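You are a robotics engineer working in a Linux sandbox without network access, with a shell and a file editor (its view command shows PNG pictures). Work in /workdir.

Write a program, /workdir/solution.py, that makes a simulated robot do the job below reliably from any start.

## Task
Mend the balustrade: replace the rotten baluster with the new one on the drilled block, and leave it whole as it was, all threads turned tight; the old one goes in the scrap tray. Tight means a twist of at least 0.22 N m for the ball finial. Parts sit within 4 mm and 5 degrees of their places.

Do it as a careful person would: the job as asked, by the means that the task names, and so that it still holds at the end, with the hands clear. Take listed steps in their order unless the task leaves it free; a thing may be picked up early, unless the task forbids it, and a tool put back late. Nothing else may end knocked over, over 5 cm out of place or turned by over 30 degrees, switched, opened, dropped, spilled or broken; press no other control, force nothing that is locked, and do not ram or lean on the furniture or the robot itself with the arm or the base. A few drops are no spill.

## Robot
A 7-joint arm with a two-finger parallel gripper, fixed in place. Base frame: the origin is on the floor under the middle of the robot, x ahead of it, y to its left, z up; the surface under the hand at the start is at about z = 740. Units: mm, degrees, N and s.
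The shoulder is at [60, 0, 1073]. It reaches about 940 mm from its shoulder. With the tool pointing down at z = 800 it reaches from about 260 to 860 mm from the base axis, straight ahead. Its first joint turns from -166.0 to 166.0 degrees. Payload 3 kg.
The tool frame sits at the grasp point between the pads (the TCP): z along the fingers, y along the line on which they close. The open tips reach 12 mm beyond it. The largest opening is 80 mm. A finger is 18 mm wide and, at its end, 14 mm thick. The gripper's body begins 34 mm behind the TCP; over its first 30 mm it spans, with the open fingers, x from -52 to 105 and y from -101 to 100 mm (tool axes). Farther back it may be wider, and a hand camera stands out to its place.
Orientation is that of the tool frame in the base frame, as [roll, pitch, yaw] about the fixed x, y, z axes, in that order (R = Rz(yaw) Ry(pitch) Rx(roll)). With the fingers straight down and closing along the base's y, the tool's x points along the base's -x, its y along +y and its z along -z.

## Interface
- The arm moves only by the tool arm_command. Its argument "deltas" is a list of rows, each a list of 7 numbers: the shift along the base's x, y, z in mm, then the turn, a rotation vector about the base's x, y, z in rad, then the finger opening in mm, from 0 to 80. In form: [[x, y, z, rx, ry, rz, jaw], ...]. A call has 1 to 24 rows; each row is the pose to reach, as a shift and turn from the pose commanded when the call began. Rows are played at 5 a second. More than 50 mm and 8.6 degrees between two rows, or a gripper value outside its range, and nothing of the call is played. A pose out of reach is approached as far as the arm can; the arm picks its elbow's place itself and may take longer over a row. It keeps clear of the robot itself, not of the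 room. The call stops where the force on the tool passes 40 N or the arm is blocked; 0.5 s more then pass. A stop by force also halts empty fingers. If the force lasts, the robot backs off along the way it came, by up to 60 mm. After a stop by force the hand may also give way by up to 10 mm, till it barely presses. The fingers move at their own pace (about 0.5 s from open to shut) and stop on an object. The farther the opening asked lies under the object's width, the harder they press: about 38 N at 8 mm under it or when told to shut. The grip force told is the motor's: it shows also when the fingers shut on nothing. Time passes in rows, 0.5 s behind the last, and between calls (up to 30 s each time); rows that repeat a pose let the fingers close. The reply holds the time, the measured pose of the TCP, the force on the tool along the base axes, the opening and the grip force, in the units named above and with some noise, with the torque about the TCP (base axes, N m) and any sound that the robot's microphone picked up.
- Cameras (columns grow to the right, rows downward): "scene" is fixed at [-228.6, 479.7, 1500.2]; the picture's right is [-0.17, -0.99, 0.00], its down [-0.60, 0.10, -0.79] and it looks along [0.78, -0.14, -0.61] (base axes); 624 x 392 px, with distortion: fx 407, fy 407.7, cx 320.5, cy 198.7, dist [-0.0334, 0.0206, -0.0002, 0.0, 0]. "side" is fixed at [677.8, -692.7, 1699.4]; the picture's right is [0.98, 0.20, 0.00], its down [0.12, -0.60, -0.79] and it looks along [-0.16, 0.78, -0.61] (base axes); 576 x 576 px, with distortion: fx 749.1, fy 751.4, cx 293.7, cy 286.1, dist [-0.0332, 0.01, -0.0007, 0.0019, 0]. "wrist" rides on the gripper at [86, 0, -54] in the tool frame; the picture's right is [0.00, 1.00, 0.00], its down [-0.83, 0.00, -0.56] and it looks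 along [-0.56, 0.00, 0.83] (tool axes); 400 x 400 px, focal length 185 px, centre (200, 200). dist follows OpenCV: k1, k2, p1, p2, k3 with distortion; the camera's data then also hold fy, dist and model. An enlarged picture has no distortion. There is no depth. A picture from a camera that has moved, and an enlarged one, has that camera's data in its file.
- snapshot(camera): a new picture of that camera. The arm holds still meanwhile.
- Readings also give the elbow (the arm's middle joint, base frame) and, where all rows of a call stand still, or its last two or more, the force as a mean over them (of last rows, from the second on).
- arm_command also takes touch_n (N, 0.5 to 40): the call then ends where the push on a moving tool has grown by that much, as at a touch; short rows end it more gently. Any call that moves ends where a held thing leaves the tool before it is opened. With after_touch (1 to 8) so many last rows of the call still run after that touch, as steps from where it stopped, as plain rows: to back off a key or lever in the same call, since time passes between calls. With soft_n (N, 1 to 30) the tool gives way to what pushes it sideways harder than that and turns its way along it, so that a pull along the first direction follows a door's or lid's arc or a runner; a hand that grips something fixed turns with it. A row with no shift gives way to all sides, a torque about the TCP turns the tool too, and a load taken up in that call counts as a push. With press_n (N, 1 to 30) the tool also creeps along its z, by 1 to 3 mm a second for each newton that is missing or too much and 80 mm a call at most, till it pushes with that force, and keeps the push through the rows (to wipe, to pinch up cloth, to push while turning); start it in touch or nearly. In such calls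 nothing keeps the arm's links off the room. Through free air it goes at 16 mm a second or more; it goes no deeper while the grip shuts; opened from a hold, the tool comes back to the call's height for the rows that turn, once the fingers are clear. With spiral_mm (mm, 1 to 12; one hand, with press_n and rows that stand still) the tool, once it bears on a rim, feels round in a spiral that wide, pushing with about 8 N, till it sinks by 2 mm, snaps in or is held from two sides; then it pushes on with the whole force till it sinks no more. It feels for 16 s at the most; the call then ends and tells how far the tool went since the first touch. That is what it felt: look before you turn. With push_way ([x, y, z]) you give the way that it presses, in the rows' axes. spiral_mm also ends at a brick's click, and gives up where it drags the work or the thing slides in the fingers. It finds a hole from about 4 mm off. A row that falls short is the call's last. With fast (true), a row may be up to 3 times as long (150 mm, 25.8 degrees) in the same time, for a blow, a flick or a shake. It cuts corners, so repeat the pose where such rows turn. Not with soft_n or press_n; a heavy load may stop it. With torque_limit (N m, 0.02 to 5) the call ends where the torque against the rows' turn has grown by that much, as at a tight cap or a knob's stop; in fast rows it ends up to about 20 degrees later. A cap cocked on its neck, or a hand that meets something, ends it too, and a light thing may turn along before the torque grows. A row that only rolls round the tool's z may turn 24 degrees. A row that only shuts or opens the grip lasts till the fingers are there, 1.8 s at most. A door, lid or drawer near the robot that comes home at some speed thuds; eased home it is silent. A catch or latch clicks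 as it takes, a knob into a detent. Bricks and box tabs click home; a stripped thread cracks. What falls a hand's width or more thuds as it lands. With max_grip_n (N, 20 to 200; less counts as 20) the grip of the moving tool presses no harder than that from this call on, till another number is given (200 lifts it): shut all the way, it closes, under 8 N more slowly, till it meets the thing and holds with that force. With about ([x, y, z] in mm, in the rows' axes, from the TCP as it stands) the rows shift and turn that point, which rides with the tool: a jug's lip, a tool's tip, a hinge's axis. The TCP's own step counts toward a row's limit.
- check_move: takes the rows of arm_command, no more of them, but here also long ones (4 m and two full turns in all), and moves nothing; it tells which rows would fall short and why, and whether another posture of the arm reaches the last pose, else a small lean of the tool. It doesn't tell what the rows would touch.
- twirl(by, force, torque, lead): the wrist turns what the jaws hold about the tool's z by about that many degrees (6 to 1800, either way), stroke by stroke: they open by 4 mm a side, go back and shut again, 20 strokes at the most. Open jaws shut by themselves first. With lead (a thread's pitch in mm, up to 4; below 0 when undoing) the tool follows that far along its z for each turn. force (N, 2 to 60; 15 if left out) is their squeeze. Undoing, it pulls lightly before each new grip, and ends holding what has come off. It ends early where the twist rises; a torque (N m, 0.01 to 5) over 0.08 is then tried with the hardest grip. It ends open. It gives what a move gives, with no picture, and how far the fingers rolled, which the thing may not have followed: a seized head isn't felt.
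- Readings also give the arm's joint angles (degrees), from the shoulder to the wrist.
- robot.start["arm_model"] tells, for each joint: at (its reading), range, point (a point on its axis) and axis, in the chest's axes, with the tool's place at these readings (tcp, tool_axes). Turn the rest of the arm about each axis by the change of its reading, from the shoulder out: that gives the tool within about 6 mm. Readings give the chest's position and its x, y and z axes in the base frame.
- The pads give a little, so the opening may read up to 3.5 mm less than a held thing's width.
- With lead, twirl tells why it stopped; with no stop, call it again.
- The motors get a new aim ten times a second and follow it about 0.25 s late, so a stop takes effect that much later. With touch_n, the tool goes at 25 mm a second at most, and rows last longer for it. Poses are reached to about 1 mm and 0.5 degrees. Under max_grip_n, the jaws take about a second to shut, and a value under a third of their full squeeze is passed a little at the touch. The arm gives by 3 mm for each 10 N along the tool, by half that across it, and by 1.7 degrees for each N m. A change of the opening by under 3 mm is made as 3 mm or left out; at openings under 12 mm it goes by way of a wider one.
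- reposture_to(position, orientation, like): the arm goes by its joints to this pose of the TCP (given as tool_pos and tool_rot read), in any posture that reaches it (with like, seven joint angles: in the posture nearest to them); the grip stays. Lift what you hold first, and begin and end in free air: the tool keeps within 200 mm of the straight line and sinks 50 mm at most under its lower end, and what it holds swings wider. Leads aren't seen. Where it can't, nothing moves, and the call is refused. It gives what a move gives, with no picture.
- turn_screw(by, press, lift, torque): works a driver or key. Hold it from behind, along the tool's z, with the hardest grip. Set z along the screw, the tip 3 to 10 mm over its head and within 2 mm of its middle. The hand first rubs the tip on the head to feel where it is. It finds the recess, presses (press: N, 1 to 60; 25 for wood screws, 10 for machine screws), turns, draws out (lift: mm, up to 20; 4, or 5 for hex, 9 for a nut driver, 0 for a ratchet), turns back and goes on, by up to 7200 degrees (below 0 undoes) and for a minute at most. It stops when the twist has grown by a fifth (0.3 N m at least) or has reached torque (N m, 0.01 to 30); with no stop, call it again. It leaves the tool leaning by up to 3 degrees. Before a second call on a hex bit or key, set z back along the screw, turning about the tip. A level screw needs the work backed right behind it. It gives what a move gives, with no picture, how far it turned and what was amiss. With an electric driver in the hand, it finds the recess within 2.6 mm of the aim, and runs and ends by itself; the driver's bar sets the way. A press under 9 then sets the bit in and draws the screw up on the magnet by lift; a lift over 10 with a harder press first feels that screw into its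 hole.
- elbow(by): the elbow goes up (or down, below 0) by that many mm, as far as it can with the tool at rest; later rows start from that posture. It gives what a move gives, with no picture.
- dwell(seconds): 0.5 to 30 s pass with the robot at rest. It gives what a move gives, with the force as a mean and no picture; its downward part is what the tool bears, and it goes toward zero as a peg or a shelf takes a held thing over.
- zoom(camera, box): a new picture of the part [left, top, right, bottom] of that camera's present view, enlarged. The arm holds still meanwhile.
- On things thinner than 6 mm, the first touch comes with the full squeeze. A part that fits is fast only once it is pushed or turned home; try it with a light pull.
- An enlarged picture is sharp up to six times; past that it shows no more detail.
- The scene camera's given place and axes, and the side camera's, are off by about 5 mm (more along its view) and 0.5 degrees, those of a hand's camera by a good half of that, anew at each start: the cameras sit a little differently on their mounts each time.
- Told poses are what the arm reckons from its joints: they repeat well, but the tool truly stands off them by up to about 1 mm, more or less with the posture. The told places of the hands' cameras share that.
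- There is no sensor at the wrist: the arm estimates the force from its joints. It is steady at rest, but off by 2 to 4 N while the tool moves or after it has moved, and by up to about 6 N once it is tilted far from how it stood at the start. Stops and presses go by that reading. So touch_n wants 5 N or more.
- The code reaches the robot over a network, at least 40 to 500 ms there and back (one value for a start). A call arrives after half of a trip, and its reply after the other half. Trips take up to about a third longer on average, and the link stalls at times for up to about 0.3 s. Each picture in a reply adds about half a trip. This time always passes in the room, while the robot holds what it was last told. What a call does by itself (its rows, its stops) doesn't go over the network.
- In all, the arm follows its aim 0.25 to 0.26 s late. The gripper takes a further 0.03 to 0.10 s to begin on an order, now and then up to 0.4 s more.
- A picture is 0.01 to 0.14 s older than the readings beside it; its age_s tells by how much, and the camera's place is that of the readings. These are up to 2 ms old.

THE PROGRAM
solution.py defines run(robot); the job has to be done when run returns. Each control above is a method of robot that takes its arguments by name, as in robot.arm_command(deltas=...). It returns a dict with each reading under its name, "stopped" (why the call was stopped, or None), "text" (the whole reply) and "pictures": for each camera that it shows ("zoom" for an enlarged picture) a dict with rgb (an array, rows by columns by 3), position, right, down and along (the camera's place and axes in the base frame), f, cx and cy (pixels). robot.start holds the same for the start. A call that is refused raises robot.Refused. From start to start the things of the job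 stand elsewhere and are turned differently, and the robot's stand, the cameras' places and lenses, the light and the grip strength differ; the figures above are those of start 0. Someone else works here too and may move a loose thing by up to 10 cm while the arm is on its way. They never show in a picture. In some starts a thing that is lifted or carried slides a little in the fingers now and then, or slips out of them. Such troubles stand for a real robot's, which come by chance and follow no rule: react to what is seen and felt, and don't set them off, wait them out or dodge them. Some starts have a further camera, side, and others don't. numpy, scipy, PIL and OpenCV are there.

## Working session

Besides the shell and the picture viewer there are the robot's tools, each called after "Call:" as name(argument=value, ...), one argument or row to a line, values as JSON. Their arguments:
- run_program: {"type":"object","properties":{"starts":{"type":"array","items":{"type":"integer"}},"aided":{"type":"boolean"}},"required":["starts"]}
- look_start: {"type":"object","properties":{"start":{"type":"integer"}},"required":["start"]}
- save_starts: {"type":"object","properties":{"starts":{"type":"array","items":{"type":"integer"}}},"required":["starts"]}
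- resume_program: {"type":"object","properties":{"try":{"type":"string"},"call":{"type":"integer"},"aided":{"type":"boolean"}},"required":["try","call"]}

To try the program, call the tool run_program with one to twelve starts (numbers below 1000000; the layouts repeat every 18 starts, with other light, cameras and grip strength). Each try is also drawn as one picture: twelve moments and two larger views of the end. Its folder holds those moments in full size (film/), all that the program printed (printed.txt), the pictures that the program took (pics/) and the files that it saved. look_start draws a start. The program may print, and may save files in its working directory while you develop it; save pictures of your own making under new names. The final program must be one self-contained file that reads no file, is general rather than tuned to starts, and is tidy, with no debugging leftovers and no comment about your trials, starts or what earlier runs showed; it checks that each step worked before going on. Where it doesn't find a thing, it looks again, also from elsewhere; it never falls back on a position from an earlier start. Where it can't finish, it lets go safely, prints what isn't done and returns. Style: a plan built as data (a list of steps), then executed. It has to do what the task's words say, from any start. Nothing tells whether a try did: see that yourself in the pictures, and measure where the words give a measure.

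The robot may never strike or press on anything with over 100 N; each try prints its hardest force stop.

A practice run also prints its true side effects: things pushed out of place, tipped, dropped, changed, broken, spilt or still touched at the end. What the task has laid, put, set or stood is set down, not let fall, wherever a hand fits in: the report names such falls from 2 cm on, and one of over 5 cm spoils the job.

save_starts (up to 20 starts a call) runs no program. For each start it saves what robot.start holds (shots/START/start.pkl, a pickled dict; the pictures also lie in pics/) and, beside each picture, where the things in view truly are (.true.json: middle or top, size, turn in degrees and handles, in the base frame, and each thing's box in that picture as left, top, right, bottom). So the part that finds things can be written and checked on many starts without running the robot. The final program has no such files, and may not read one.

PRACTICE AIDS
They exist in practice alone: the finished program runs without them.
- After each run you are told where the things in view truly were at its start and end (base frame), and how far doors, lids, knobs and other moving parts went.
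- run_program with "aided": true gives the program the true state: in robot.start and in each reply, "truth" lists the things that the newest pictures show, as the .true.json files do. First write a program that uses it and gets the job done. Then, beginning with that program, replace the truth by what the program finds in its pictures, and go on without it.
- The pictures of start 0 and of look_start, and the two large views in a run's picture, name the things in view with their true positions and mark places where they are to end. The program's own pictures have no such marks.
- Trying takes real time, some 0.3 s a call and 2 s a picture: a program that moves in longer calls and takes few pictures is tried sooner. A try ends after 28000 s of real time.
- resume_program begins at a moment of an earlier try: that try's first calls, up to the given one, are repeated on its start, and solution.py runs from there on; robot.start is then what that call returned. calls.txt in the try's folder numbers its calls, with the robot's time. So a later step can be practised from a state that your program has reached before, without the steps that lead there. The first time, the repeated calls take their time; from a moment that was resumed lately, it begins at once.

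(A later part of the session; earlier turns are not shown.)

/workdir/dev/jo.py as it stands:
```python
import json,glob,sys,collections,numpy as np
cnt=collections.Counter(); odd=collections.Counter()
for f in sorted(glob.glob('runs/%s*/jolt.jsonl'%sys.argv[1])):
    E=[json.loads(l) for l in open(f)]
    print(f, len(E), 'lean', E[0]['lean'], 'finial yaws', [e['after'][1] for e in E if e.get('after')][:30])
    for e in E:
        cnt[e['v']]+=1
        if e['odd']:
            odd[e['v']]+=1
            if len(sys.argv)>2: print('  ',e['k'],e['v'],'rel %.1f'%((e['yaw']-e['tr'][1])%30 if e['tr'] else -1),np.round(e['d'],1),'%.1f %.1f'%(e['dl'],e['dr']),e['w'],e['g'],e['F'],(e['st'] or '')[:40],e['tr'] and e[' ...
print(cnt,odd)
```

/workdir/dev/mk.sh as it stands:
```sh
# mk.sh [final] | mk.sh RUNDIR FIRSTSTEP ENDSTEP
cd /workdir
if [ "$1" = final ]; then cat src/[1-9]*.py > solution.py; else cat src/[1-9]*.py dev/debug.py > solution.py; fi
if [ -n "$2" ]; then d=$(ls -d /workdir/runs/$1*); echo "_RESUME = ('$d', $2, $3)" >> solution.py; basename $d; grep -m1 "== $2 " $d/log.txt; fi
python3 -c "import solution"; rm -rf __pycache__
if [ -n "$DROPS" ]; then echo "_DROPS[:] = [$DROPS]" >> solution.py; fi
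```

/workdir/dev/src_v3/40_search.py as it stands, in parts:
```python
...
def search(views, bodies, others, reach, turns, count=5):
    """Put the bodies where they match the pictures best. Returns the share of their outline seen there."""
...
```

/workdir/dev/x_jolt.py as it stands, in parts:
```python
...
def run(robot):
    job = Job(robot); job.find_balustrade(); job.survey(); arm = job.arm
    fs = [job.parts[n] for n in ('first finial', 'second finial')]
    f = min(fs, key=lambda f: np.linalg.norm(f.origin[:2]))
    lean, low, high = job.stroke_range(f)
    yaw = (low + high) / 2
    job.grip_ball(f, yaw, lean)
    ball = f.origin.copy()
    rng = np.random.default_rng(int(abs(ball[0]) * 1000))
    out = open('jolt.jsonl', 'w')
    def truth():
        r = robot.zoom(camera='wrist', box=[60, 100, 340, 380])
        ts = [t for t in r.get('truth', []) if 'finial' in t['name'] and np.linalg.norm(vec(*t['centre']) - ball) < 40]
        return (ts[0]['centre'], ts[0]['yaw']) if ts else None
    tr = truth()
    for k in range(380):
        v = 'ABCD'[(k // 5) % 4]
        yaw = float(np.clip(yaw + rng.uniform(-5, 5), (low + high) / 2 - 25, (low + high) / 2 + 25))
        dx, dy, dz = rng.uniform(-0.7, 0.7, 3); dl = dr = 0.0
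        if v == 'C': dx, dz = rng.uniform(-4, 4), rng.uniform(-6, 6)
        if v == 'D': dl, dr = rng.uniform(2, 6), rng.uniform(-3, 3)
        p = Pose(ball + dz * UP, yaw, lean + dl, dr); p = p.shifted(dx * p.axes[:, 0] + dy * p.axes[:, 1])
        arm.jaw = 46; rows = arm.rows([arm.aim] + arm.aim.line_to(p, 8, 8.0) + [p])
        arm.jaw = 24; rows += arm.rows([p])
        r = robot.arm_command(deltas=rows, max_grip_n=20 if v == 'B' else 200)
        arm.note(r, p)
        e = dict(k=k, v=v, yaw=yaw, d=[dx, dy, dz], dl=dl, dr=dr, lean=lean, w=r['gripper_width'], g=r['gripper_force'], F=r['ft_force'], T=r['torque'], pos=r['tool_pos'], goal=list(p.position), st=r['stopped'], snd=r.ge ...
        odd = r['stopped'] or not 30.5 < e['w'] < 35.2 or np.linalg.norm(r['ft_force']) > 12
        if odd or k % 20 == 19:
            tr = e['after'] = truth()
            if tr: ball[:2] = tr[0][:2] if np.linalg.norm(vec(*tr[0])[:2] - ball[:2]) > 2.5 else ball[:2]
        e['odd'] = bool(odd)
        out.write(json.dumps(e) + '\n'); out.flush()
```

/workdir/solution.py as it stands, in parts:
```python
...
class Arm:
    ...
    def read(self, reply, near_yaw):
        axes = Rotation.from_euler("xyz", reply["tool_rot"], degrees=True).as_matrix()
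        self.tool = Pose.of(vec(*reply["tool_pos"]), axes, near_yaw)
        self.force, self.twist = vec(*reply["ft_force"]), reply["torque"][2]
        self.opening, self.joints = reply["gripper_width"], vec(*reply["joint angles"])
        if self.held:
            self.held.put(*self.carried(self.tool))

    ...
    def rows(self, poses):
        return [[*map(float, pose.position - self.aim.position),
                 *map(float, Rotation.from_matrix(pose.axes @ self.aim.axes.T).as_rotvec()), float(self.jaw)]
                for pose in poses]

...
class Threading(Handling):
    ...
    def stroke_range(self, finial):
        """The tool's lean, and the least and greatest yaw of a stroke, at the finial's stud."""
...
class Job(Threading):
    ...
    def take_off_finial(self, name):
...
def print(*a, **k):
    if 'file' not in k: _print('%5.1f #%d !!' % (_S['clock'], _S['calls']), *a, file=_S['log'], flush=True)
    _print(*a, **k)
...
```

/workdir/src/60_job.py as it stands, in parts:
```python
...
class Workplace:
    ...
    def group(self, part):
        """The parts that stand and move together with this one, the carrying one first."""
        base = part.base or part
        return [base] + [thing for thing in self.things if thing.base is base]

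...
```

```bash
cd /workdir && cat > dev/x_j2.py <<'EOF'
import numpy as np
def run(robot):
    def state():
        r = robot.zoom(camera='wrist', box=[100, 170, 300, 370])
        return [(t['name'][-6:], t['yaw'], t['centre']) for t in r.get('truth', []) if 'sill' in t['name'] or ('finial' in t['name'] and t['centre'][2] > 900)]
    def cmd(row, **k):
        r = robot.arm_command(deltas=[row], **k); print(row, r['tool_pos'], r['ft_force'], r['gripper_width'], r['gripper_force'], r['stopped'], r.get('sound'))
    VARIANT
    print(state())
EOF
sed 's/VARIANT/robot.dwell(seconds=2); print(state()); cmd([0,0,0,0,0,0,24.0], max_grip_n=200)/' dev/x_j2.py > solution.py; grep -n 'finial' runs/045_start109/log.txt | grep '==\|!!' | cut -c1-150; grep -n '#11[6-9] \|#12[0-2] ' runs/045_start109/log.txt | cut -c1-200
```

```text
12: 33.0 #16 == 2 unscrew the first finial
110:244.3 #111 == 3 unscrew the second finial
219:465.0 #206 !! Not done: lift the handrail off; lift the drilled rail off; find the rotten baluster; lay the rotten baluster in the tray; put the n
117:253.5 #116 fit7 confirm<reach_for v15 second finial 1 0.92 [720.1 428.1 969.7] yaw 118.8 tilt 0.4 d [-0.7  0.2 -0.2] 
118:254.5 #117    move<reach_for<grip_ball 1  [719.8 428.4 969. ] F [ 0.8 -0.6  0.1] Tz -0.14 w 51.8   J 25 54 18 52 -25 75 90 sw -18
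119:255.4 #118    shut_on<unscrew<take_off_finial 1 {'max_grip_n': 200} [719.8 428.1 969.1] F [-0.7 -2.   0. ] Tz -0.12 w 32.9   J 25 54 18 52 -25 75 90 sw -18
120:260.0 #119    unscrew<take_off_finial<f 20  [718.7 429.1 969.4] F [-4.9  0.4  0.5] Tz -0.13 w 32.9   J 6 62 50 52 -34 76 -69 sw -47
121:261.8 #120    unscrew<take_off_finial<f 1  [718.7 429.2 969.5] F [0.  0.3 0.4] Tz 0.05 w 51.8   J 6 62 50 53 -34 76 -69 sw -47
122:266.4 #121    unscrew<take_off_finial<f 20  [720.7 427.9 970.1] F [ 0.2 -0.5  1. ] Tz -0.13 w 51.8   J 26 54 17 52 -24 75 90 sw -17
123:267.4 #122    shut_on<unscrew<take_off_finial 1 {'max_grip_n': 200} [719.3 428.3 969.9] F [-2.  -0.5  0.4] Tz -0.18 w 32.9   J 26 54 17 52 -24 75 90 sw -17
```

Call:
resume_program(
  try="057_start119",
  call=95,
  aided=true,
)

```text
start 119: the program ran to its end; ended at 191 s after 4 calls; force stops 0; side effects: grille finial is still touched; picture: runs/062_start119/film.png
truly, at the start (base frame, mm): balustrade sill middle [670.0, -227.0, 846.0], turned -46.0 degrees; baluster middle [614.0, -169.0, 841.0], turned -46.0 degrees; baluster middle [585.0, -516.0, 829.0], turned -61.0 degrees; baluster middle [689.0, -247.0, 841.0], turned -46.0 degrees; baluster middle [726.0, -286.0, 841.0], turned -46.0 degrees; drilled rail middle [670.0, -227.0, 913.0], turned -46.0 degrees; handrail middle [670.0, -227.0, 931.0], turned -46.0 degrees; ball finial middle [577.0, -130.0, 965.0], turned -46.0 degrees; ball finial middle [763.0, -325.0, 965.0], turned -46.0 degrees; rotten baluster middle [651.0, -208.0, 841.0], turned -46.0 degrees; scrap tray top [608.0, 100.0, 744.0], turned -90.0 degrees
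truly, at the end (base frame, mm): balustrade sill middle [667.0, -226.0, 846.0], turned -46.0 degrees; baluster middle [611.0, -168.0, 841.0], turned -46.0 degrees; baluster middle [585.0, -516.0, 829.0], turned -61.0 degrees; baluster middle [686.0, -245.0, 841.0], turned -46.0 degrees; baluster middle [723.0, -284.0, 841.0], turned -46.0 degrees; drilled rail middle [667.0, -226.0, 913.0], turned -46.0 degrees; handrail middle [667.0, -226.0, 931.0], turned -46.0 degrees; ball finial middle [573.0, -129.0, 965.0], turned -46.0 degrees; ball finial middle [581.0, -389.0, 763.0], turned -35.0 degrees; rotten baluster middle [648.0, -206.0, 841.0], turned -46.0 degrees; scrap tray top [608.0, 100.0, 744.0], turned -90.0 degrees; scrap tray middle [608.0, 100.0, 755.0], turned -90.0 degrees; leaflet middle [941.0, 8.0, 873.0], turned -86.0 degrees; drilled block middle [585.0, -516.0, 752.0], turned -61.0 degrees
[('e sill', -46.0, [668.0, -227.0, 846.0]), ('finial', -46.0, [575.0, -129.0, 965.0])]
[0, 0, 0, 0, 0, 0, 24.0] [573.5, -128.9, 970.6] [0.4, -0.1, 3.6] 32.5 37.0 None None
[('e sill', -46.0, [667.0, -226.0, 846.0]), ('finial', -46.0, [573.0, -129.0, 965.0])]
```

```bash
cd /workdir && python3 - <<'EOF'
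s=open('dev/x_jolt.py').read()
s=s.replace("    lean, low, high = job.stroke_range(f)\n","    job.take_off_finial([g for g in fs if g is not f][0].name)\n    lean, low, high = job.stroke_range(f)\n")
s=s.replace("v = 'ABCD'[(k // 5) % 4]","v = 'AE'[(k // 5) % 2]")
s=s.replace("        if v == 'C':","        if v == 'E': dy = rng.choice([-1, 1]) * rng.uniform(1, 2)\n        if v == 'C':")
s=s.replace("arm.jaw = 46","arm.jaw = 52").replace("k % 20 == 19","k % 10 == 9").replace("> 2.5 else","> 1.5 else").replace('range(380)','range(330)')
open('dev/x_jolt2.py','w').write(s)
EOF
cat src/[1-9]*.py dev/x_jolt2.py > solution.py; python3 -c "import solution"
```

```text
(no output)
```

Call:
run_program(
  starts=[109,111,113,119,122,32],
  aided=true,
)

```text
start 109: the program ran to its end; ended at 931 s after 501 calls; force stops 0; side effects: grille finial is still touched; picture: runs/063_start109/film.png
truly, at the start (base frame, mm): balustrade sill middle [782.0, 310.0, 846.0], turned -61.0 degrees; baluster middle [743.0, 381.0, 841.0], turned -61.0 degrees; baluster middle [522.0, 147.0, 829.0], turned -54.0 degrees; baluster middle [796.0, 286.0, 841.0], turned -61.0 degrees; baluster middle [822.0, 239.0, 841.0], turned -61.0 degrees; drilled rail middle [782.0, 310.0, 913.0], turned -61.0 degrees; handrail middle [782.0, 310.0, 931.0], turned -61.0 degrees; ball finial middle [716.0, 428.0, 965.0], turned -61.0 degrees; ball finial middle [849.0, 192.0, 965.0], turned -61.0 degrees; rotten baluster middle [769.0, 333.0, 841.0], turned -61.0 degrees; scrap tray top [452.0, 442.0, 744.0], turned -26.0 degrees
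truly, at the end (base frame, mm): balustrade sill middle [809.0, 371.0, 846.0], turned -41.0 degrees; baluster middle [748.0, 423.0, 841.0], turned -67.0 degrees; baluster middle [522.0, 147.0, 829.0], turned -54.0 degrees; baluster middle [830.0, 353.0, 841.0], turned -64.0 degrees; baluster middle [871.0, 318.0, 841.0], turned -54.0 degrees; drilled rail middle [809.0, 370.0, 913.0], turned -41.0 degrees; handrail middle [809.0, 370.0, 931.0], turned -41.0 degrees; ball finial middle [706.0, 458.0, 966.0], turned -112.0 degrees; ball finial middle [339.0, 569.0, 763.0], turned 159.0 degrees; rotten baluster middle [788.0, 388.0, 841.0], turned -66.0 degrees; scrap tray top [452.0, 442.0, 744.0], turned -26.0 degrees; scrap tray middle [452.0, 442.0, 755.0], turned -26.0 degrees; leaflet middle [534.0, 738.0, 873.0], turned -36.0 degrees; drilled block middle [522.0, 147.0, 752.0], turned -54.0 degrees

start 111: the program ran to its end; ended at 851 s after 463 calls; force stops 2, the hardest at 40 N; side effects: grille finial is still touched; picture: runs/063_start111/film.png
truly, at the start (base frame, mm): balustrade sill middle [466.0, 552.0, 846.0], turned -32.0 degrees; baluster middle [398.0, 595.0, 841.0], turned -32.0 degrees; baluster middle [246.0, 515.0, 829.0], turned -65.0 degrees; baluster middle [489.0, 538.0, 841.0], turned -32.0 degrees; baluster middle [535.0, 509.0, 841.0], turned -32.0 degrees; drilled rail middle [466.0, 552.0, 913.0], turned -32.0 degrees; handrail middle [466.0, 552.0, 931.0], turned -32.0 degrees; ball finial middle [352.0, 623.0, 965.0], turned -32.0 degrees; ball finial middle [581.0, 481.0, 965.0], turned -32.0 degrees; rotten baluster middle [444.0, 566.0, 841.0], turned -32.0 degrees; scrap tray top [79.0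, 720.0, 744.0], turned 138.0 degrees; cramp wedge middle [458.0, 218.0, 752.0], turned 45.0 degrees; cramp wedge middle [557.0, 317.0, 752.0], turned 45.0 degrees; frame stile middle [571.0, 218.0, 755.0], turned -135.0 degrees
truly, at the end (base frame, mm): balustrade sill middle [465.0, 584.0, 846.0], turned -15.0 degrees; baluster middle [387.0, 605.0, 841.0], turned -34.0 degrees; baluster middle [246.0, 515.0, 829.0], turned -65.0 degrees; baluster middle [492.0, 577.0, 841.0], turned -27.0 degrees; baluster middle [544.0, 563.0, 841.0], turned -23.0 degrees; drilled rail middle [465.0, 584.0, 913.0], turned -15.0 degrees; handrail middle [465.0, 584.0, 931.0], turned -15.0 degrees; ball finial middle [335.0, 619.0, 965.0], turned -5.0 degrees; ball finial middle [338.0, 271.0, 763.0], turned 56.0 degrees; rotten baluster middle [440.0, 591.0, 841.0], turned -27.0 degrees; scrap tray top [79.0, 720.0, 744.0], turned 138.0 degrees; drilled block middle [246.0, 515.0, 752.0], turned -65.0 degrees; scrap tray middle [79.0, 720.0, 755.0], turned 138.0 degrees; cramp wedge middle [557.0, 317.0, 752.0], turned 45.0 degrees

start 113: the program ran to its end; ended at 1046 s after 458 calls; force stops 2, the hardest at 40 N; side effects: grille finial is still touched; picture: runs/063_start113/film.png
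truly, at the start (base frame, mm): balustrade sill middle [584.0, 348.0, 846.0], turned -28.0 degrees; baluster middle [512.0, 386.0, 841.0], turned -28.0 degrees; baluster middle [409.0, 222.0, 829.0], turned -10.0 degrees; baluster middle [607.0, 335.0, 841.0], turned -28.0 degrees; baluster middle [655.0, 310.0, 841.0], turned -28.0 degrees; drilled rail middle [584.0, 348.0, 913.0], turned -28.0 degrees; handrail middle [584.0, 348.0, 931.0], turned -28.0 degrees; ball finial middle [464.0, 411.0, 965.0], turned -28.0 degrees; ball finial middle [703.0, 285.0, 965.0], turned -28.0 degrees; rotten baluster middle [560.0, 361.0, 841.0], turned -28.0 degrees; scrap tray top [41.0, 677.0, 744.0], turned -45.0 degrees
truly, at the end (base frame, mm): balustrade sill middle [606.0, 370.0, 846.0], turned -18.0 degrees; baluster middle [529.0, 395.0, 841.0], turned -71.0 degrees; baluster middle [409.0, 222.0, 829.0], turned -10.0 degrees; baluster middle [632.0, 362.0, 841.0], turned -30.0 degrees; baluster middle [683.0, 345.0, 841.0], turned -29.0 degrees; drilled rail middle [606.0, 370.0, 913.0], turned -18.0 degrees; handrail middle [606.0, 370.0, 931.0], turned -18.0 degrees; ball finial middle [477.0, 412.0, 965.0], turned -22.0 degrees; ball finial middle [139.0, 552.0, 763.0], turned 24.0 degrees; rotten baluster middle [580.0, 379.0, 841.0], turned -30.0 degrees; scrap tray top [41.0, 677.0, 744.0], turned -45.0 degrees; drilled block middle [409.0, 222.0, 752.0], turned -10.0 degrees; cramp wedge middle [699.0, 105.0, 752.0], turned 45.0 degrees

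start 119: the program ran to its end; ended at 902 s after 472 calls; force stops 22, the hardest at 40 N; side effects: grille finial is still touched; picture: runs/063_start119/film.png
truly, at the start (base frame, mm): balustrade sill middle [670.0, -227.0, 846.0], turned -46.0 degrees; baluster middle [614.0, -169.0, 841.0], turned -46.0 degrees; baluster middle [585.0, -516.0, 829.0], turned -61.0 degrees; baluster middle [689.0, -247.0, 841.0], turned -46.0 degrees; baluster middle [726.0, -286.0, 841.0], turned -46.0 degrees; drilled rail middle [670.0, -227.0, 913.0], turned -46.0 degrees; handrail middle [670.0, -227.0, 931.0], turned -46.0 degrees; ball finial middle [577.0, -130.0, 965.0], turned -46.0 degrees; ball finial middle [763.0, -325.0, 965.0], turned -46.0 degrees; rotten baluster middle [651.0, -208.0, 841.0], turned -46.0 degrees; scrap tray top [608.0, 100.0, 744.0], turned -90.0 degrees
truly, at the end (base frame, mm): balustrade sill middle [667.0, -222.0, 846.0], turned -43.0 degrees; baluster middle [608.0, -166.0, 841.0], turned -55.0 degrees; baluster middle [585.0, -516.0, 829.0], turned -61.0 degrees; baluster middle [687.0, -240.0, 841.0], turned -55.0 degrees; baluster middle [726.0, -277.0, 841.0], turned -55.0 degrees; drilled rail middle [667.0, -222.0, 913.0], turned -43.0 degrees; handrail middle [667.0, -222.0, 931.0], turned -43.0 degrees; ball finial middle [569.0, -129.0, 965.0], turned -38.0 degrees; ball finial middle [440.0, 129.0, 763.0], turned 110.0 degrees; rotten baluster middle [648.0, -203.0, 841.0], turned -55.0 degrees; scrap tray top [608.0, 100.0, 744.0], turned -90.0 degrees; scrap tray middle [608.0, 100.0, 755.0], turned -90.0 degrees; leaflet middle [941.0, 8.0, 873.0], turned -86.0 degrees; drilled block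 middle [585.0, -516.0, 752.0], turned -61.0 degrees

start 122: the program ran to its end; ended at 903 s after 459 calls; force stops 1, the hardest at 40 N; side effects: grille finial is still touched; picture: runs/063_start122/film.png
truly, at the start (base frame, mm): balustrade sill middle [536.0, 243.0, 846.0], turned 4.0 degrees; baluster middle [456.0, 237.0, 841.0], turned 4.0 degrees; baluster middle [675.0, -28.0, 829.0], turned -70.0 degrees; baluster middle [563.0, 245.0, 841.0], turned 4.0 degrees; baluster middle [617.0, 249.0, 841.0], turned 4.0 degrees; drilled rail middle [536.0, 243.0, 913.0], turned 4.0 degrees; handrail middle [536.0, 243.0, 931.0], turned 4.0 degrees; ball finial middle [402.0, 233.0, 965.0], turned 4.0 degrees; ball finial middle [671.0, 253.0, 965.0], turned 4.0 degrees; rotten baluster middle [509.0, 241.0, 841.0], turned 4.0 degrees; scrap tray top [324.0, 465.0, 744.0], turned -45.0 degrees
truly, at the end (base frame, mm): balustrade sill middle [538.0, 231.0, 846.0], turned 4.0 degrees; baluster middle [458.0, 225.0, 841.0], turned 15.0 degrees; baluster middle [675.0, -28.0, 829.0], turned -70.0 degrees; baluster middle [565.0, 233.0, 841.0], turned -7.0 degrees; baluster middle [619.0, 236.0, 841.0], turned -7.0 degrees; drilled rail middle [538.0, 231.0, 913.0], turned 4.0 degrees; handrail middle [538.0, 231.0, 931.0], turned 4.0 degrees; ball finial middle [403.0, 221.0, 965.0], turned 7.0 degrees; ball finial middle [560.0, 48.0, 763.0], turned 100.0 degrees; rotten baluster middle [511.0, 229.0, 841.0], turned 16.0 degrees; scrap tray top [324.0, 465.0, 744.0], turned -45.0 degrees; scrap tray middle [324.0, 465.0, 755.0], turned -45.0 degrees; drilled block middle [675.0, -28.0, 752.0], turned -70.0 degrees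; leaflet middle [625.0, 584.0, 873.0], turned -36.0 degrees

start 32: the program ran to its end; ended at 906 s after 464 calls; force stops 7, the hardest at 40 N; side effects: grille finial is still touched; picture: runs/063_start32/film.png
truly, at the start (base frame, mm): balustrade sill middle [536.0, 243.0, 846.0], turned 4.0 degrees; baluster middle [456.0, 237.0, 841.0], turned 4.0 degrees; baluster middle [675.0, -28.0, 829.0], turned -70.0 degrees; baluster middle [563.0, 245.0, 841.0], turned 4.0 degrees; baluster middle [617.0, 249.0, 841.0], turned 4.0 degrees; drilled rail middle [536.0, 243.0, 913.0], turned 4.0 degrees; handrail middle [536.0, 243.0, 931.0], turned 4.0 degrees; ball finial middle [402.0, 233.0, 965.0], turned 4.0 degrees; ball finial middle [671.0, 253.0, 965.0], turned 4.0 degrees; rotten baluster middle [510.0, 241.0, 841.0], turned 4.0 degrees; scrap tray top [324.0, 465.0, 744.0], turned -45.0 degrees
truly, at the end (base frame, mm): balustrade sill middle [555.0, 213.0, 846.0], turned -6.0 degrees; baluster middle [474.0, 221.0, 841.0], turned 21.0 degrees; baluster middle [675.0, -28.0, 829.0], turned -70.0 degrees; baluster middle [581.0, 210.0, 841.0], turned -16.0 degrees; baluster middle [635.0, 205.0, 841.0], turned -18.0 degrees; drilled rail middle [555.0, 213.0, 913.0], turned -6.0 degrees; handrail middle [555.0, 213.0, 931.0], turned -6.0 degrees; ball finial middle [420.0, 226.0, 965.0], turned -14.0 degrees; ball finial middle [540.0, 49.0, 763.0], turned 101.0 degrees; rotten baluster middle [527.0, 215.0, 841.0], turned 6.0 degrees; scrap tray top [324.0, 465.0, 744.0], turned -45.0 degrees; scrap tray middle [324.0, 465.0, 755.0], turned -45.0 degrees; drilled block middle [675.0, -28.0, 752.0], turned -70.0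 degrees; leaflet middle [625.0, 584.0, 873.0], turned -36.0 degrees
```

```bash
cd /workdir; sh dev/mk.sh; python3 dev/jo.py 063 v | cut -c1-260 | head -70
```

```text
runs/063_start109/jolt.jsonl 330 lean 0 finial yaws [-59.0, -57.0, -54.0, -53.0, -52.0, -50.0, -50.0, -45.0, -32.0, -13.0, 1.0, 10.0, 25.0, 35.0, 46.0, 57.0, 66.0, 83.0, 92.0, 105.0, 119.0, 122.0, 132.0, 145.0, 153.0, 163.0, 176.0, -177.0, -167.0, -150.0]
runs/063_start111/jolt.jsonl 330 lean 0 finial yaws [-30.0, -29.0, -28.0, -28.0, -28.0, -27.0, -25.0, -24.0, -24.0, -22.0, -20.0, -17.0, -16.0, -15.0, -15.0, -14.0, -14.0, -14.0, -12.0, -10.0, -9.0, -10.0, -10.0, -9.0, -8.0, -8.0, -8.0, -8.0, -7.0, -8.0]
   77 E rel 25.1 [-0.1 -2.  -0.6] 0.0 0.0 32.9 27.7 [-1.5, -3.3, 1.3] stopped in row 4: the force on the tool  -25.0 -> -24.0
   268 E rel 5.0 [ 0.   1.2 -0.3] 0.0 0.0 32.9 27.9 [1.7, 0.8, 1.0] stopped in row 4: the force on the tool  -8.0 -> -8.0
runs/063_start113/jolt.jsonl 330 lean 0 finial yaws [-27.0, -26.0, -25.0, -25.0, -25.0, -25.0, -24.0, -23.0, -23.0, -24.0, -26.0, -26.0, -26.0, -26.0, -27.0, -28.0, -28.0, -28.0, -29.0, -29.0, -28.0, -27.0, -27.0, -26.0, -24.0, -24.0, -24.0, -23.0, -24.0, -23.
   167 E rel 15.3 [-0.5  1.1 -0.5] 0.0 0.0 32.0 33.6 [-2.4, -1.5, -0.1] stopped in row 4: the force on the tool  -28.0 -> -28.0
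   199 E rel 20.2 [ 0.7  2.  -0.1] 0.0 0.0 32.2 34.4 [-1.8, 0.4, 0.6] stopped in row 4: the force on the tool  -29.0 -> -28.0
runs/063_start119/jolt.jsonl 330 lean 0 finial yaws [-46.0, -45.0, -44.0, -44.0, -44.0, -44.0, -44.0, -44.0, -44.0, -44.0, -45.0, -45.0, -45.0, -45.0, -45.0, -45.0, -45.0, -45.0, -45.0, -44.0, -44.0, -44.0, -44.0, -44.0, -43.0, -43.0, -43.0, -42.0, -42.0, -41.
   37 E rel 24.0 [0.4 1.5 0.2] 0.0 0.0 32.6 36.0 [-5.2, -0.3, 2.1] stopped in row 4: the force on the tool  -44.0 -> -44.0
   67 E rel 8.2 [-0.1  1.2 -0.1] 0.0 0.0 32.6 37.9 [-4.2, -0.2, 0.3] stopped in row 4: the force on the tool  -44.0 -> -44.0
   98 E rel 7.5 [-0.6  1.9 -0.1] 0.0 0.0 37.4 4.2 [-0.9, -0.4, 0.7] stopped in row 4: the force on the tool  -45.0 -> -45.0
   99 E rel 3.3 [-0.6 -1.2 -0.6] 0.0 0.0 33.5 38.1 [0.6, -1.3, 0.9] stopped in row 4: the force on the tool  -45.0 -> -45.0
   106 E rel 9.3 [-0.6  1.2 -0.3] 0.0 0.0 32.6 37.6 [-3.7, 0.2, 1.8] stopped in row 4: the force on the tool  -45.0 -> -45.0
   126 E rel 18.2 [0.5 1.8 0.2] 0.0 0.0 32.3 35.7 [0.0, 0.5, 1.2] stopped in row 4: the force on the tool  -45.0 -> -45.0
   128 E rel 23.0 [ 0.1  1.5 -0. ] 0.0 0.0 40.6 5.1 [-0.3, -1.0, 0.8] stopped in row 4: the force on the tool  -45.0 -> -45.0
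   147 E rel 26.4 [-0.6  2.  -0.1] 0.0 0.0 32.8 37.6 [-2.1, -0.1, 1.8] stopped in row 4: the force on the tool  -44.0 -> -44.0
   159 E rel 1.7 [-0.6  1.9  0.6] 0.0 0.0 33.0 36.7 [-0.4, -1.4, 2.1] stopped in row 4: the force on the tool  -44.0 -> -44.0
   178 E rel 16.5 [ 0.7 -1.8 -0.6] 0.0 0.0 32.5 35.7 [-5.1, 2.3, 2.1] stopped in row 4: the force on the tool  -44.0 -> -43.0
   179 E rel 18.1 [-0.6  1.7  0.5] 0.0 0.0 32.5 36.6 [-0.1, -1.4, 0.4] stopped in row 4: the force on the tool  -43.0 -> -43.0
   189 E rel 26.8 [0.5 1.4 0.1] 0.0 0.0 32.8 35.9 [-6.3, 1.3, 0.8] stopped in row 4: the force on the tool  -43.0 -> -43.0
   192 A rel 21.3 [ 0.5 -0.6 -0.4] 0.0 0.0 33.2 38.8 [-4.8, 0.8, 3.7] stopped in row 4: the force on the tool  -43.0 -> -42.0
   208 E rel 18.8 [ 0.6  1.5 -0.3] 0.0 0.0 40.6 5.9 [-0.9, -0.3, 0.4] stopped in row 4: the force on the tool  -42.0 -> -41.0
   216 E rel 19.0 [ 0.   1.3 -0.1] 0.0 0.0 32.5 34.7 [-3.8, -0.3, 2.2] stopped in row 4: the force on the tool  -41.0 -> -40.0
   229 E rel 19.3 [-0.3 -1.7 -0.5] 0.0 0.0 32.8 36.6 [-2.6, -0.3, 0.7] stopped in row 4: the force on the tool  -41.0 -> -41.0
   250 A rel 28.2 [ 0.   0.1 -0.4] 0.0 0.0 33.7 41.1 [-4.3, 1.5, 1.8] stopped in row 4: the force on the tool  -40.0 -> -40.0
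   258 E rel 5.5 [-0.5 -1.6 -0.7] 0.0 0.0 33.5 37.9 [-4.4, 2.6, 1.5] stopped in row 4: the force on the tool  -40.0 -> -39.0
   267 E rel 28.2 [-0.5  1.2  0.4] 0.0 0.0 34.7 5.4 [-2.8, 0.2, 0.9] stopped in row 4: the force on the tool  -39.0 -> -39.0
   309 E rel 30.0 [ 0.1  1.8 -0.1] 0.0 0.0 33.2 38.1 [-3.9, 0.3, 4.3] stopped in row 4: the force on the tool  -39.0 -> -38.0
   326 E rel 22.2 [-0.4 -1.8 -0.5] 0.0 0.0 33.3 40.6 [-4.7, 2.4, 3.7] stopped in row 4: the force on the tool  -39.0 -> -38.0
   327 E rel 21.1 [-0.5  1.2 -0.1] 0.0 0.0 32.8 36.2 [-5.8, 0.7, 3.5] stopped in row 4: the force on the tool  -38.0 -> -38.0
runs/063_start122/jolt.jsonl 330 lean 0 finial yaws [5.0, 5.0, 5.0, 4.0, 4.0, 4.0, 4.0, 4.0, 4.0, 5.0, 6.0, 5.0, 5.0, 5.0, 5.0, 6.0, 7.0, 7.0, 7.0, 7.0, 8.0, 8.0, 8.0, 8.0, 8.0, 9.0, 7.0, 7.0, 7.0, 6.0]
   48 E rel 14.8 [ 0.3  1.2 -0.7] 0.0 0.0 31.8 33.7 [-0.1, -0.5, 1.7] stopped in row 4: the force on the tool  4.0 -> 4.0
runs/063_start32/jolt.jsonl 330 lean 0 finial yaws [4.0, 3.0, 3.0, 3.0, 2.0, 1.0, 1.0, 0.0, 0.0, 0.0, 0.0, 0.0, 0.0, 0.0, -1.0, -1.0, -1.0, -1.0, -1.0, -1.0, -1.0, -2.0, -2.0, -2.0, -2.0, -3.0, -3.0, -4.0, -4.0, -5.0]
   21 A rel 16.3 [ 0.3  0.7 -0.5] 0.0 0.0 34.6 7.0 [-1.3, 0.1, -0.9] stopped in row 4: the force on the tool  3.0 -> 3.0
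   76 E rel 27.4 [0.4 1.2 0.4] 0.0 0.0 33.0 32.7 [0.2, -0.5, -0.1] stopped in row 4: the force on the tool  0.0 -> 0.0
   197 E rel 19.3 [0.4 1.  0.3] 0.0 0.0 32.5 32.2 [-2.2, -0.4, 0.1] stopped in row 4: the force on the tool  -1.0 -> -2.0
   199 E rel 17.1 [0.2 1.9 0.2] 0.0 0.0 32.0 33.6 [-4.2, -1.1, 0.3] stopped in row 4: the force on the tool  -2.0 -> -2.0
   250 A rel 12.9 [-0.1 -0.5 -0.5] 0.0 0.0 35.6 0.0 [-0.2, -0.3, 0.4] stopped in row 4: the force on the tool  -4.0 -> -4.0
   300 A rel 17.4 [-0.3 -0.5 -0.5] 0.0 0.0 32.8 33.7 [-1.6, 0.5, 1.0] stopped in row 4: the force on the tool  -10.0 -> -10.0
   303 A rel 12.5 [-0.3 -0.1  0.1] 0.0 0.0 32.8 35.7 [-0.9, 0.7, 0.3] stopped in row 4: the force on the tool  -10.0 -> -10.0
Counter({'A': 990, 'E': 990}) Counter({'E': 28, 'A': 6})
```

```bash
cd /workdir && python3 - <<'EOF'
s=open('dev/x_jolt2.py').read()
s=s.replace("v = 'AE'[(k // 5) % 2]","v = 'EFGH'[k % 4]")
s=s.replace("if v == 'E': dy","if True: dy")
s=s.replace("        arm.jaw = 24; rows += arm.rows([p])\n","        for arm.jaw in dict(F=(39.5, 36, 32.5, 24), H=(40, 24)).get(v, (24,)): rows += arm.rows([p])\n")
s=s.replace("max_grip_n=20 if v == 'B' else 200","max_grip_n=60 if v == 'G' else 200").replace("snd=r.get('sound')","t=r['clock']").replace('range(330)','range(400)')
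open('dev/x_jolt3.py','w').write(s)
EOF
cat src/[1-9]*.py dev/x_jolt3.py > solution.py; python3 -c "import solution"
```

```text
(no output)
```

Call:
run_program(
  starts=[119,32],
  aided=true,
)

```text
start 119: the program ran to its end; ended at 1165 s after 544 calls; force stops 13, the hardest at 40 N; side effects: grille finial is still touched; picture: runs/064_start119/film.png
truly, at the start (base frame, mm): balustrade sill middle [670.0, -227.0, 846.0], turned -46.0 degrees; baluster middle [614.0, -169.0, 841.0], turned -46.0 degrees; baluster middle [585.0, -516.0, 829.0], turned -61.0 degrees; baluster middle [689.0, -247.0, 841.0], turned -46.0 degrees; baluster middle [726.0, -286.0, 841.0], turned -46.0 degrees; drilled rail middle [670.0, -227.0, 913.0], turned -46.0 degrees; handrail middle [670.0, -227.0, 931.0], turned -46.0 degrees; ball finial middle [577.0, -130.0, 965.0], turned -46.0 degrees; ball finial middle [763.0, -325.0, 965.0], turned -46.0 degrees; rotten baluster middle [651.0, -208.0, 841.0], turned -46.0 degrees; scrap tray top [608.0, 100.0, 744.0], turned -90.0 degrees
truly, at the end (base frame, mm): balustrade sill middle [665.0, -224.0, 846.0], turned -43.0 degrees; baluster middle [606.0, -169.0, 841.0], turned -54.0 degrees; baluster middle [585.0, -516.0, 829.0], turned -61.0 degrees; baluster middle [685.0, -243.0, 841.0], turned -54.0 degrees; baluster middle [724.0, -280.0, 841.0], turned -54.0 degrees; drilled rail middle [665.0, -224.0, 913.0], turned -43.0 degrees; handrail middle [665.0, -224.0, 931.0], turned -43.0 degrees; ball finial middle [566.0, -132.0, 965.0], turned -34.0 degrees; ball finial middle [440.0, 130.0, 763.0], turned 110.0 degrees; rotten baluster middle [645.0, -206.0, 841.0], turned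 -54.0 degrees; scrap tray top [608.0, 100.0, 744.0], turned -90.0 degrees; scrap tray middle [608.0, 100.0, 755.0], turned -90.0 degrees; leaflet middle [941.0, 8.0, 873.0], turned -86.0 degrees; drilled block middle [585.0, -516.0, 752.0], turned -61.0 degrees

start 32: the program ran to its end; ended at 1160 s after 551 calls; force stops 18, the hardest at 40 N; side effects: grille finial is still touched; picture: runs/064_start32/film.png
truly, at the start (base frame, mm): balustrade sill middle [536.0, 243.0, 846.0], turned 4.0 degrees; baluster middle [456.0, 237.0, 841.0], turned 4.0 degrees; baluster middle [675.0, -28.0, 829.0], turned -70.0 degrees; baluster middle [563.0, 245.0, 841.0], turned 4.0 degrees; baluster middle [617.0, 249.0, 841.0], turned 4.0 degrees; drilled rail middle [536.0, 243.0, 913.0], turned 4.0 degrees; handrail middle [536.0, 243.0, 931.0], turned 4.0 degrees; ball finial middle [402.0, 233.0, 965.0], turned 4.0 degrees; ball finial middle [671.0, 253.0, 965.0], turned 4.0 degrees; rotten baluster middle [510.0, 241.0, 841.0], turned 4.0 degrees; scrap tray top [324.0, 465.0, 744.0], turned -45.0 degrees
truly, at the end (base frame, mm): balustrade sill middle [556.0, 212.0, 846.0], turned -2.0 degrees; baluster middle [475.0, 214.0, 841.0], turned 31.0 degrees; baluster middle [675.0, -28.0, 829.0], turned -70.0 degrees; baluster middle [583.0, 212.0, 841.0], turned -13.0 degrees; baluster middle [636.0, 210.0, 841.0], turned -13.0 degrees; drilled rail middle [556.0, 212.0, 913.0], turned -2.0 degrees; handrail middle [556.0, 212.0, 931.0], turned -2.0 degrees; ball finial middle [421.0, 216.0, 965.0], turned -7.0 degrees; ball finial middle [539.0, 49.0, 763.0], turned 101.0 degrees; rotten baluster middle [529.0, 213.0, 841.0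], turned 9.0 degrees; scrap tray top [324.0, 465.0, 744.0], turned -45.0 degrees; scrap tray middle [324.0, 465.0, 755.0], turned -45.0 degrees; drilled block middle [675.0, -28.0, 752.0], turned -70.0 degrees; leaflet middle [625.0, 584.0, 873.0], turned -36.0 degrees
```

```bash
cd /workdir; sh dev/mk.sh; python3 dev/jo.py 064 | cut -c1-260 | head -70; python3 - <<'EOF'
import json,glob,numpy as np
for f in sorted(glob.glob('/workdir/runs/064*/jolt.jsonl')):
    E=[json.loads(l) for l in open(f)]
    for v in 'EFGH':
        I=[i for i,e in enumerate(E) if e['v']==v and i]
        print(v,'odd',sum(E[i]['odd'] for i in I),'dt %.2f'%np.median([E[i]['t']-E[i-1]['t'] for i in I]),'grip %.1f'%np.median([E[i]['g'] for i in I]),'w %.1f'%np.median([E[i]['w'] for i in I]),'dev %.2f'%np.mean([np.linalg.norm(np.subtract(E[i]['pos'],E[i]['goal'])) for i in I]),'F %.1f'%np.mean([np.linalg.norm(E[i]['F']) for i in I]))
EOF
```

```text
runs/064_start119/jolt.jsonl 400 lean 0 finial yaws [-46.0, -46.0, -46.0, -46.0, -45.0, -45.0, -45.0, -44.0, -45.0, -45.0, -45.0, -44.0, -44.0, -44.0, -44.0, -43.0, -44.0, -44.0, -44.0, -44.0, -43.0, -43.0, -43.0, -43.0, -42.0, -41.0, -41.0, -40.0, -40.0, -38.
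runs/064_start32/jolt.jsonl 400 lean 0 finial yaws [4.0, 1.0, 1.0, -1.0, -2.0, -2.0, -2.0, -2.0, -2.0, -2.0, -3.0, -3.0, -5.0, -6.0, -7.0, -7.0, -8.0, -8.0, -8.0, -8.0, -8.0, -10.0, -11.0, -11.0, -10.0, -11.0, -11.0, -11.0, -11.0, -11.0]
Counter({'E': 200, 'F': 200, 'G': 200, 'H': 200}) Counter({'H': 13, 'E': 10, 'G': 8})
E odd 5 dt 2.10 grip 37.7 w 32.8 dev 0.88 F 3.3
F odd 0 dt 2.80 grip 41.2 w 33.0 dev 1.04 F 3.3
G odd 2 dt 2.20 grip 37.5 w 32.8 dev 0.89 F 3.2
H odd 6 dt 2.30 grip 37.5 w 32.8 dev 0.85 F 3.6
E odd 5 dt 2.10 grip 35.0 w 33.0 dev 1.04 F 2.8
F odd 0 dt 2.80 grip 38.4 w 33.1 dev 1.15 F 3.3
G odd 6 dt 2.20 grip 34.8 w 32.9 dev 1.00 F 2.7
H odd 7 dt 2.40 grip 34.8 w 32.9 dev 0.92 F 2.5
```

```bash
cd /workdir && python3 - <<'EOF'
import re,glob
for f in sorted(glob.glob('runs/057*/log.txt')):
    cur=None
    for l in open(f):
        if re.search(r'== 1[123] ',l):
            if cur: print(f[9:17], ' '.join(cur)[-330:])
            cur=[] if '== 13' not in l else None
        if cur is None: continue
        m=re.search(r'Tz (\S+) w (\S+)',l)
        if 'shut_on<tighten' in l: cur.append('|')
        elif 'stroke<tighten' in l or re.search(r' tighten<screw_on',l):
            n=re.search(r'screw_on\S* (\d+)',l)
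            cur.append(('%d'%round(100*float(m.group(1))))+('o' if float(m.group(2))>40 else '')+('L' if 'torque_limit' in l else '')+('!' if 'stopped' in l else ''))
    if cur: print(f[9:17], ' '.join(cur)[-330:])
EOF
```

```text
start117 | -16L -15o -2o | -5L -2o -15o | -2L -3o -14o | -6L -3o 3o | -7L -2o -12o | -5L -2o 4o | -17 4 -17 -18 -8 -4 6 15 3 -5 16 48 79 4o
start117 | 12L 9o -18o | -16L -12o -10o | -12L -11o -10o | -14L! -7 -8 -5 -14 4 -2 -8 0 -19 -5 -10 -7o -4o | -9L -9o -9o | -19L -15o 3o | -3 -12 9 -29 -12 -14 -13 3 -3 -3 18 30 22 37 34 8 -16o
start120 | 6L 4o 10o | 17L 21o 14o | 29L 32o -7o | 7L 4o 19o | -2L 0o -6o | 1L 0o 8o | 8 6 12 -10 -1 12 0 7 2 2 20 39 61 -7o
start120 | 15L 6o 15o | 7L 19o 6o | 2L 6o 9o | 5L 5o -5o | 3L 0o 3o | 19L 18o -7o | 8 4 13 13 -1 0 7 -5 -4 -10 -1 33 52 78 2o
start121  -34L -39o -22o | -28L -25o -23o | -20L -24o -20o | -16L -9o -13o | -49L -38o -1o | -3L -32o -7o | -22L -32o -8o | -29L -27o -26o | -30L -33o -20o | -25L -33o -4o | -19L -31o -6o | -20L -14o -32o | -24L -28o -21o | -14L -22o -23o | -24L -20o -24o | -7 -20 -30 -35 -20 -28 -26o -20o | -20 -33 -15 -24 -14 -9 -28o -10o | 5 27 32 -8o
start121 | -7L -10o -20o | -19L -16o -40o | -11L -11o -27o | -23L -18o -16o | -6L -4o -10o | -18L -16o -15o | -22 -17 -22 -17 -32 -8 -15 -13 -12 -12 -5 16 4 7 35 43 -11o
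start122 | -9L -6o -7o | 3L -4o -9o | -1L -1o -3o | -7L -2o 0o | 4L 5o -8o | 1L -1o -6o | -4 6 -7 -13 7 2 -6 -2 -9 2 27 35 45 26 24 33 5o
start122 | -8L -6o -5o | -8L -5o -9o | -6L -5o -8o | -5L -7o 0o | -11L -7o 6o | -8L -5o -3o | -12 3 5 0 -12 -12 -1 3 -14 -1 28 12 33 57 53 -13o
start123 | -4L -5o 10o | 18L 15o 7o | 5L 8o 9o | 6L 5o 17o | 16L 19o 17o | 4L -3o 10o | 2 -8 6 6 22 20 26 13 23 19 25 43 53 73 9o
start123 | 13L 9o 9o | 2L 6o 11o | 5L 8o 17o | 8L 12o 10o | 0L 2o 12o | 15L 18o 17o | 16 12 18 27 13 7 10 7 39 41 37 26 26 49 38 55 60 46 3o
start124 | 16L 17o 7o | 26L 27o 6o | 19L 20o 24o | 31L 32o 23o | 15L 12o 4o | 23L 28o 17o | 32 26 17 18 9 31 14 20 30 26 19 74 53 10o
start125 | 18L 12o 12o | 16L 21o 17o | 17L 16o 20o | 20L 12o 4o | 9L 11o 19o | 38L 34o 10o | 15 12 5 7 28 2 8 13 16 12 34 51 39 42 41 58 19 38 52 50 66 44 27 62 9 64 44 49 42 38 18 15 83 65 0o
start127 | 1L -2o -9o | -2L -2o -8o | 9L 5o -16o | 1L 1o -8o | -4L -4o -8o | -9L -9o -5o | 3L 6o -8o | -8L -7o -16o | 7L 10o -19o | 5L 4o -7o | 3L 3o -17o | 2L -21 -10 -9 -8 -4o -10o | -7 -29 -12 -10 -18 -13 -6 10 37 42 40 34 -5o
start127 | -3L -7o -21o | 2L 1o -19o | -4L -7o -24o | -4L 4o -18o | -6L -2o -16o | -9L -8o -8o | -2L -18o -21o | 2L 5o -4o | 5L 5o -22o | 12L 5o -15o | -10L -3o -22o | -6L -3o -20o | 4L 5o -11o | 2L -2o -7o | -13L -10 -20 -15 -9 -7o -24o | -19 -17 -28 -21 -24 -15 -3 23 64 -11o
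```

```bash
cd /workdir && cp -r src dev/src_v4 && cat dev/ed.py && cat > solution.py <<'EOF'
import numpy as np
def run(robot):
    for name, f in (('row', lambda: robot.arm_command(deltas=[[0,0,0,0,0,0,71.1]])), ('rows6', lambda: robot.arm_command(deltas=[[0,0,0,0,0,0,71.1]]*10)), ('dwell', lambda: robot.dwell(seconds=2))):
        r = [f() for _ in range(16)]
        print(name, np.round([np.mean([x['torque'] for x in r], 0), np.std([x['torque'] for x in r], 0), np.std([x['ft_force'] for x in r], 0)], 3).tolist())
EOF
```

```text
def edit(path, *pairs):
    path='/workdir/src/'+path if '/' not in path else path
    s=open(path).read()
    for a,b in pairs:
        assert s.count(a)==1,(path,a[:80],s.count(a))
        s=s.replace(a,b)
    open(path,'w').write(s)
def between(path,start,end,new):
    path='/workdir/src/'+path
    s=open(path).read(); assert s.count(start)==1,(start,s.count(start)); i=s.index(start); j=s.index(end,i+1) if end else len(s)
    open(path,'w').write(s[:i]+new+s[j:])
```

Call:
resume_program(
  try="057_start125",
  call=3,
)

```text
start 125: the program ran to its end; ended at 111 s after 48 calls; force stops 0; side effects: none; picture: runs/065_start125/film.png
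truly, at the start (base frame, mm): balustrade sill middle [491.0, 188.0, 846.0], turned -47.0 degrees; baluster middle [435.0, 248.0, 841.0], turned -47.0 degrees; baluster middle [747.0, 67.0, 829.0], turned -26.0 degrees; baluster middle [509.0, 169.0, 841.0], turned -47.0 degrees; baluster middle [546.0, 129.0, 841.0], turned -47.0 degrees; drilled rail middle [491.0, 188.0, 913.0], turned -47.0 degrees; handrail middle [491.0, 188.0, 931.0], turned -47.0 degrees; ball finial middle [398.0, 287.0, 965.0], turned -47.0 degrees; ball finial middle [583.0, 90.0, 965.0], turned -47.0 degrees; rotten baluster middle [472.0, 208.0, 841.0], turned -47.0 degrees; scrap tray top [289.0, 430.0, 744.0], turned -45.0 degrees
truly, at the end (base frame, mm): balustrade sill middle [491.0, 188.0, 846.0], turned -47.0 degrees; baluster middle [435.0, 248.0, 841.0], turned -47.0 degrees; baluster middle [747.0, 67.0, 829.0], turned -26.0 degrees; baluster middle [509.0, 169.0, 841.0], turned -47.0 degrees; baluster middle [546.0, 129.0, 841.0], turned -47.0 degrees; drilled rail middle [491.0, 188.0, 913.0], turned -47.0 degrees; handrail middle [491.0, 188.0, 931.0], turned -47.0 degrees; ball finial middle [398.0, 287.0, 965.0], turned -47.0 degrees; ball finial middle [583.0, 90.0, 965.0], turned -47.0 degrees; rotten baluster middle [472.0, 208.0, 841.0], turned -47.0 degrees; scrap tray top [289.0, 430.0, 744.0], turned -45.0 degrees; drilled block middle [747.0, 67.0, 752.0], turned -26.0 degrees; leaflet middle [582.0, 536.0, 873.0], turned -52.0 degrees
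row [[-0.371, -0.187, 0.103], [0.008, 0.008, 0.006], [0.05, 0.048, 0.043]]
rows6 [[-0.346, -0.178, 0.101], [0.011, 0.008, 0.006], [0.05, 0.046, 0.07]]
dwell [[-0.343, -0.181, 0.106], [0.007, 0.01, 0.007], [0.033, 0.048, 0.061]]
```

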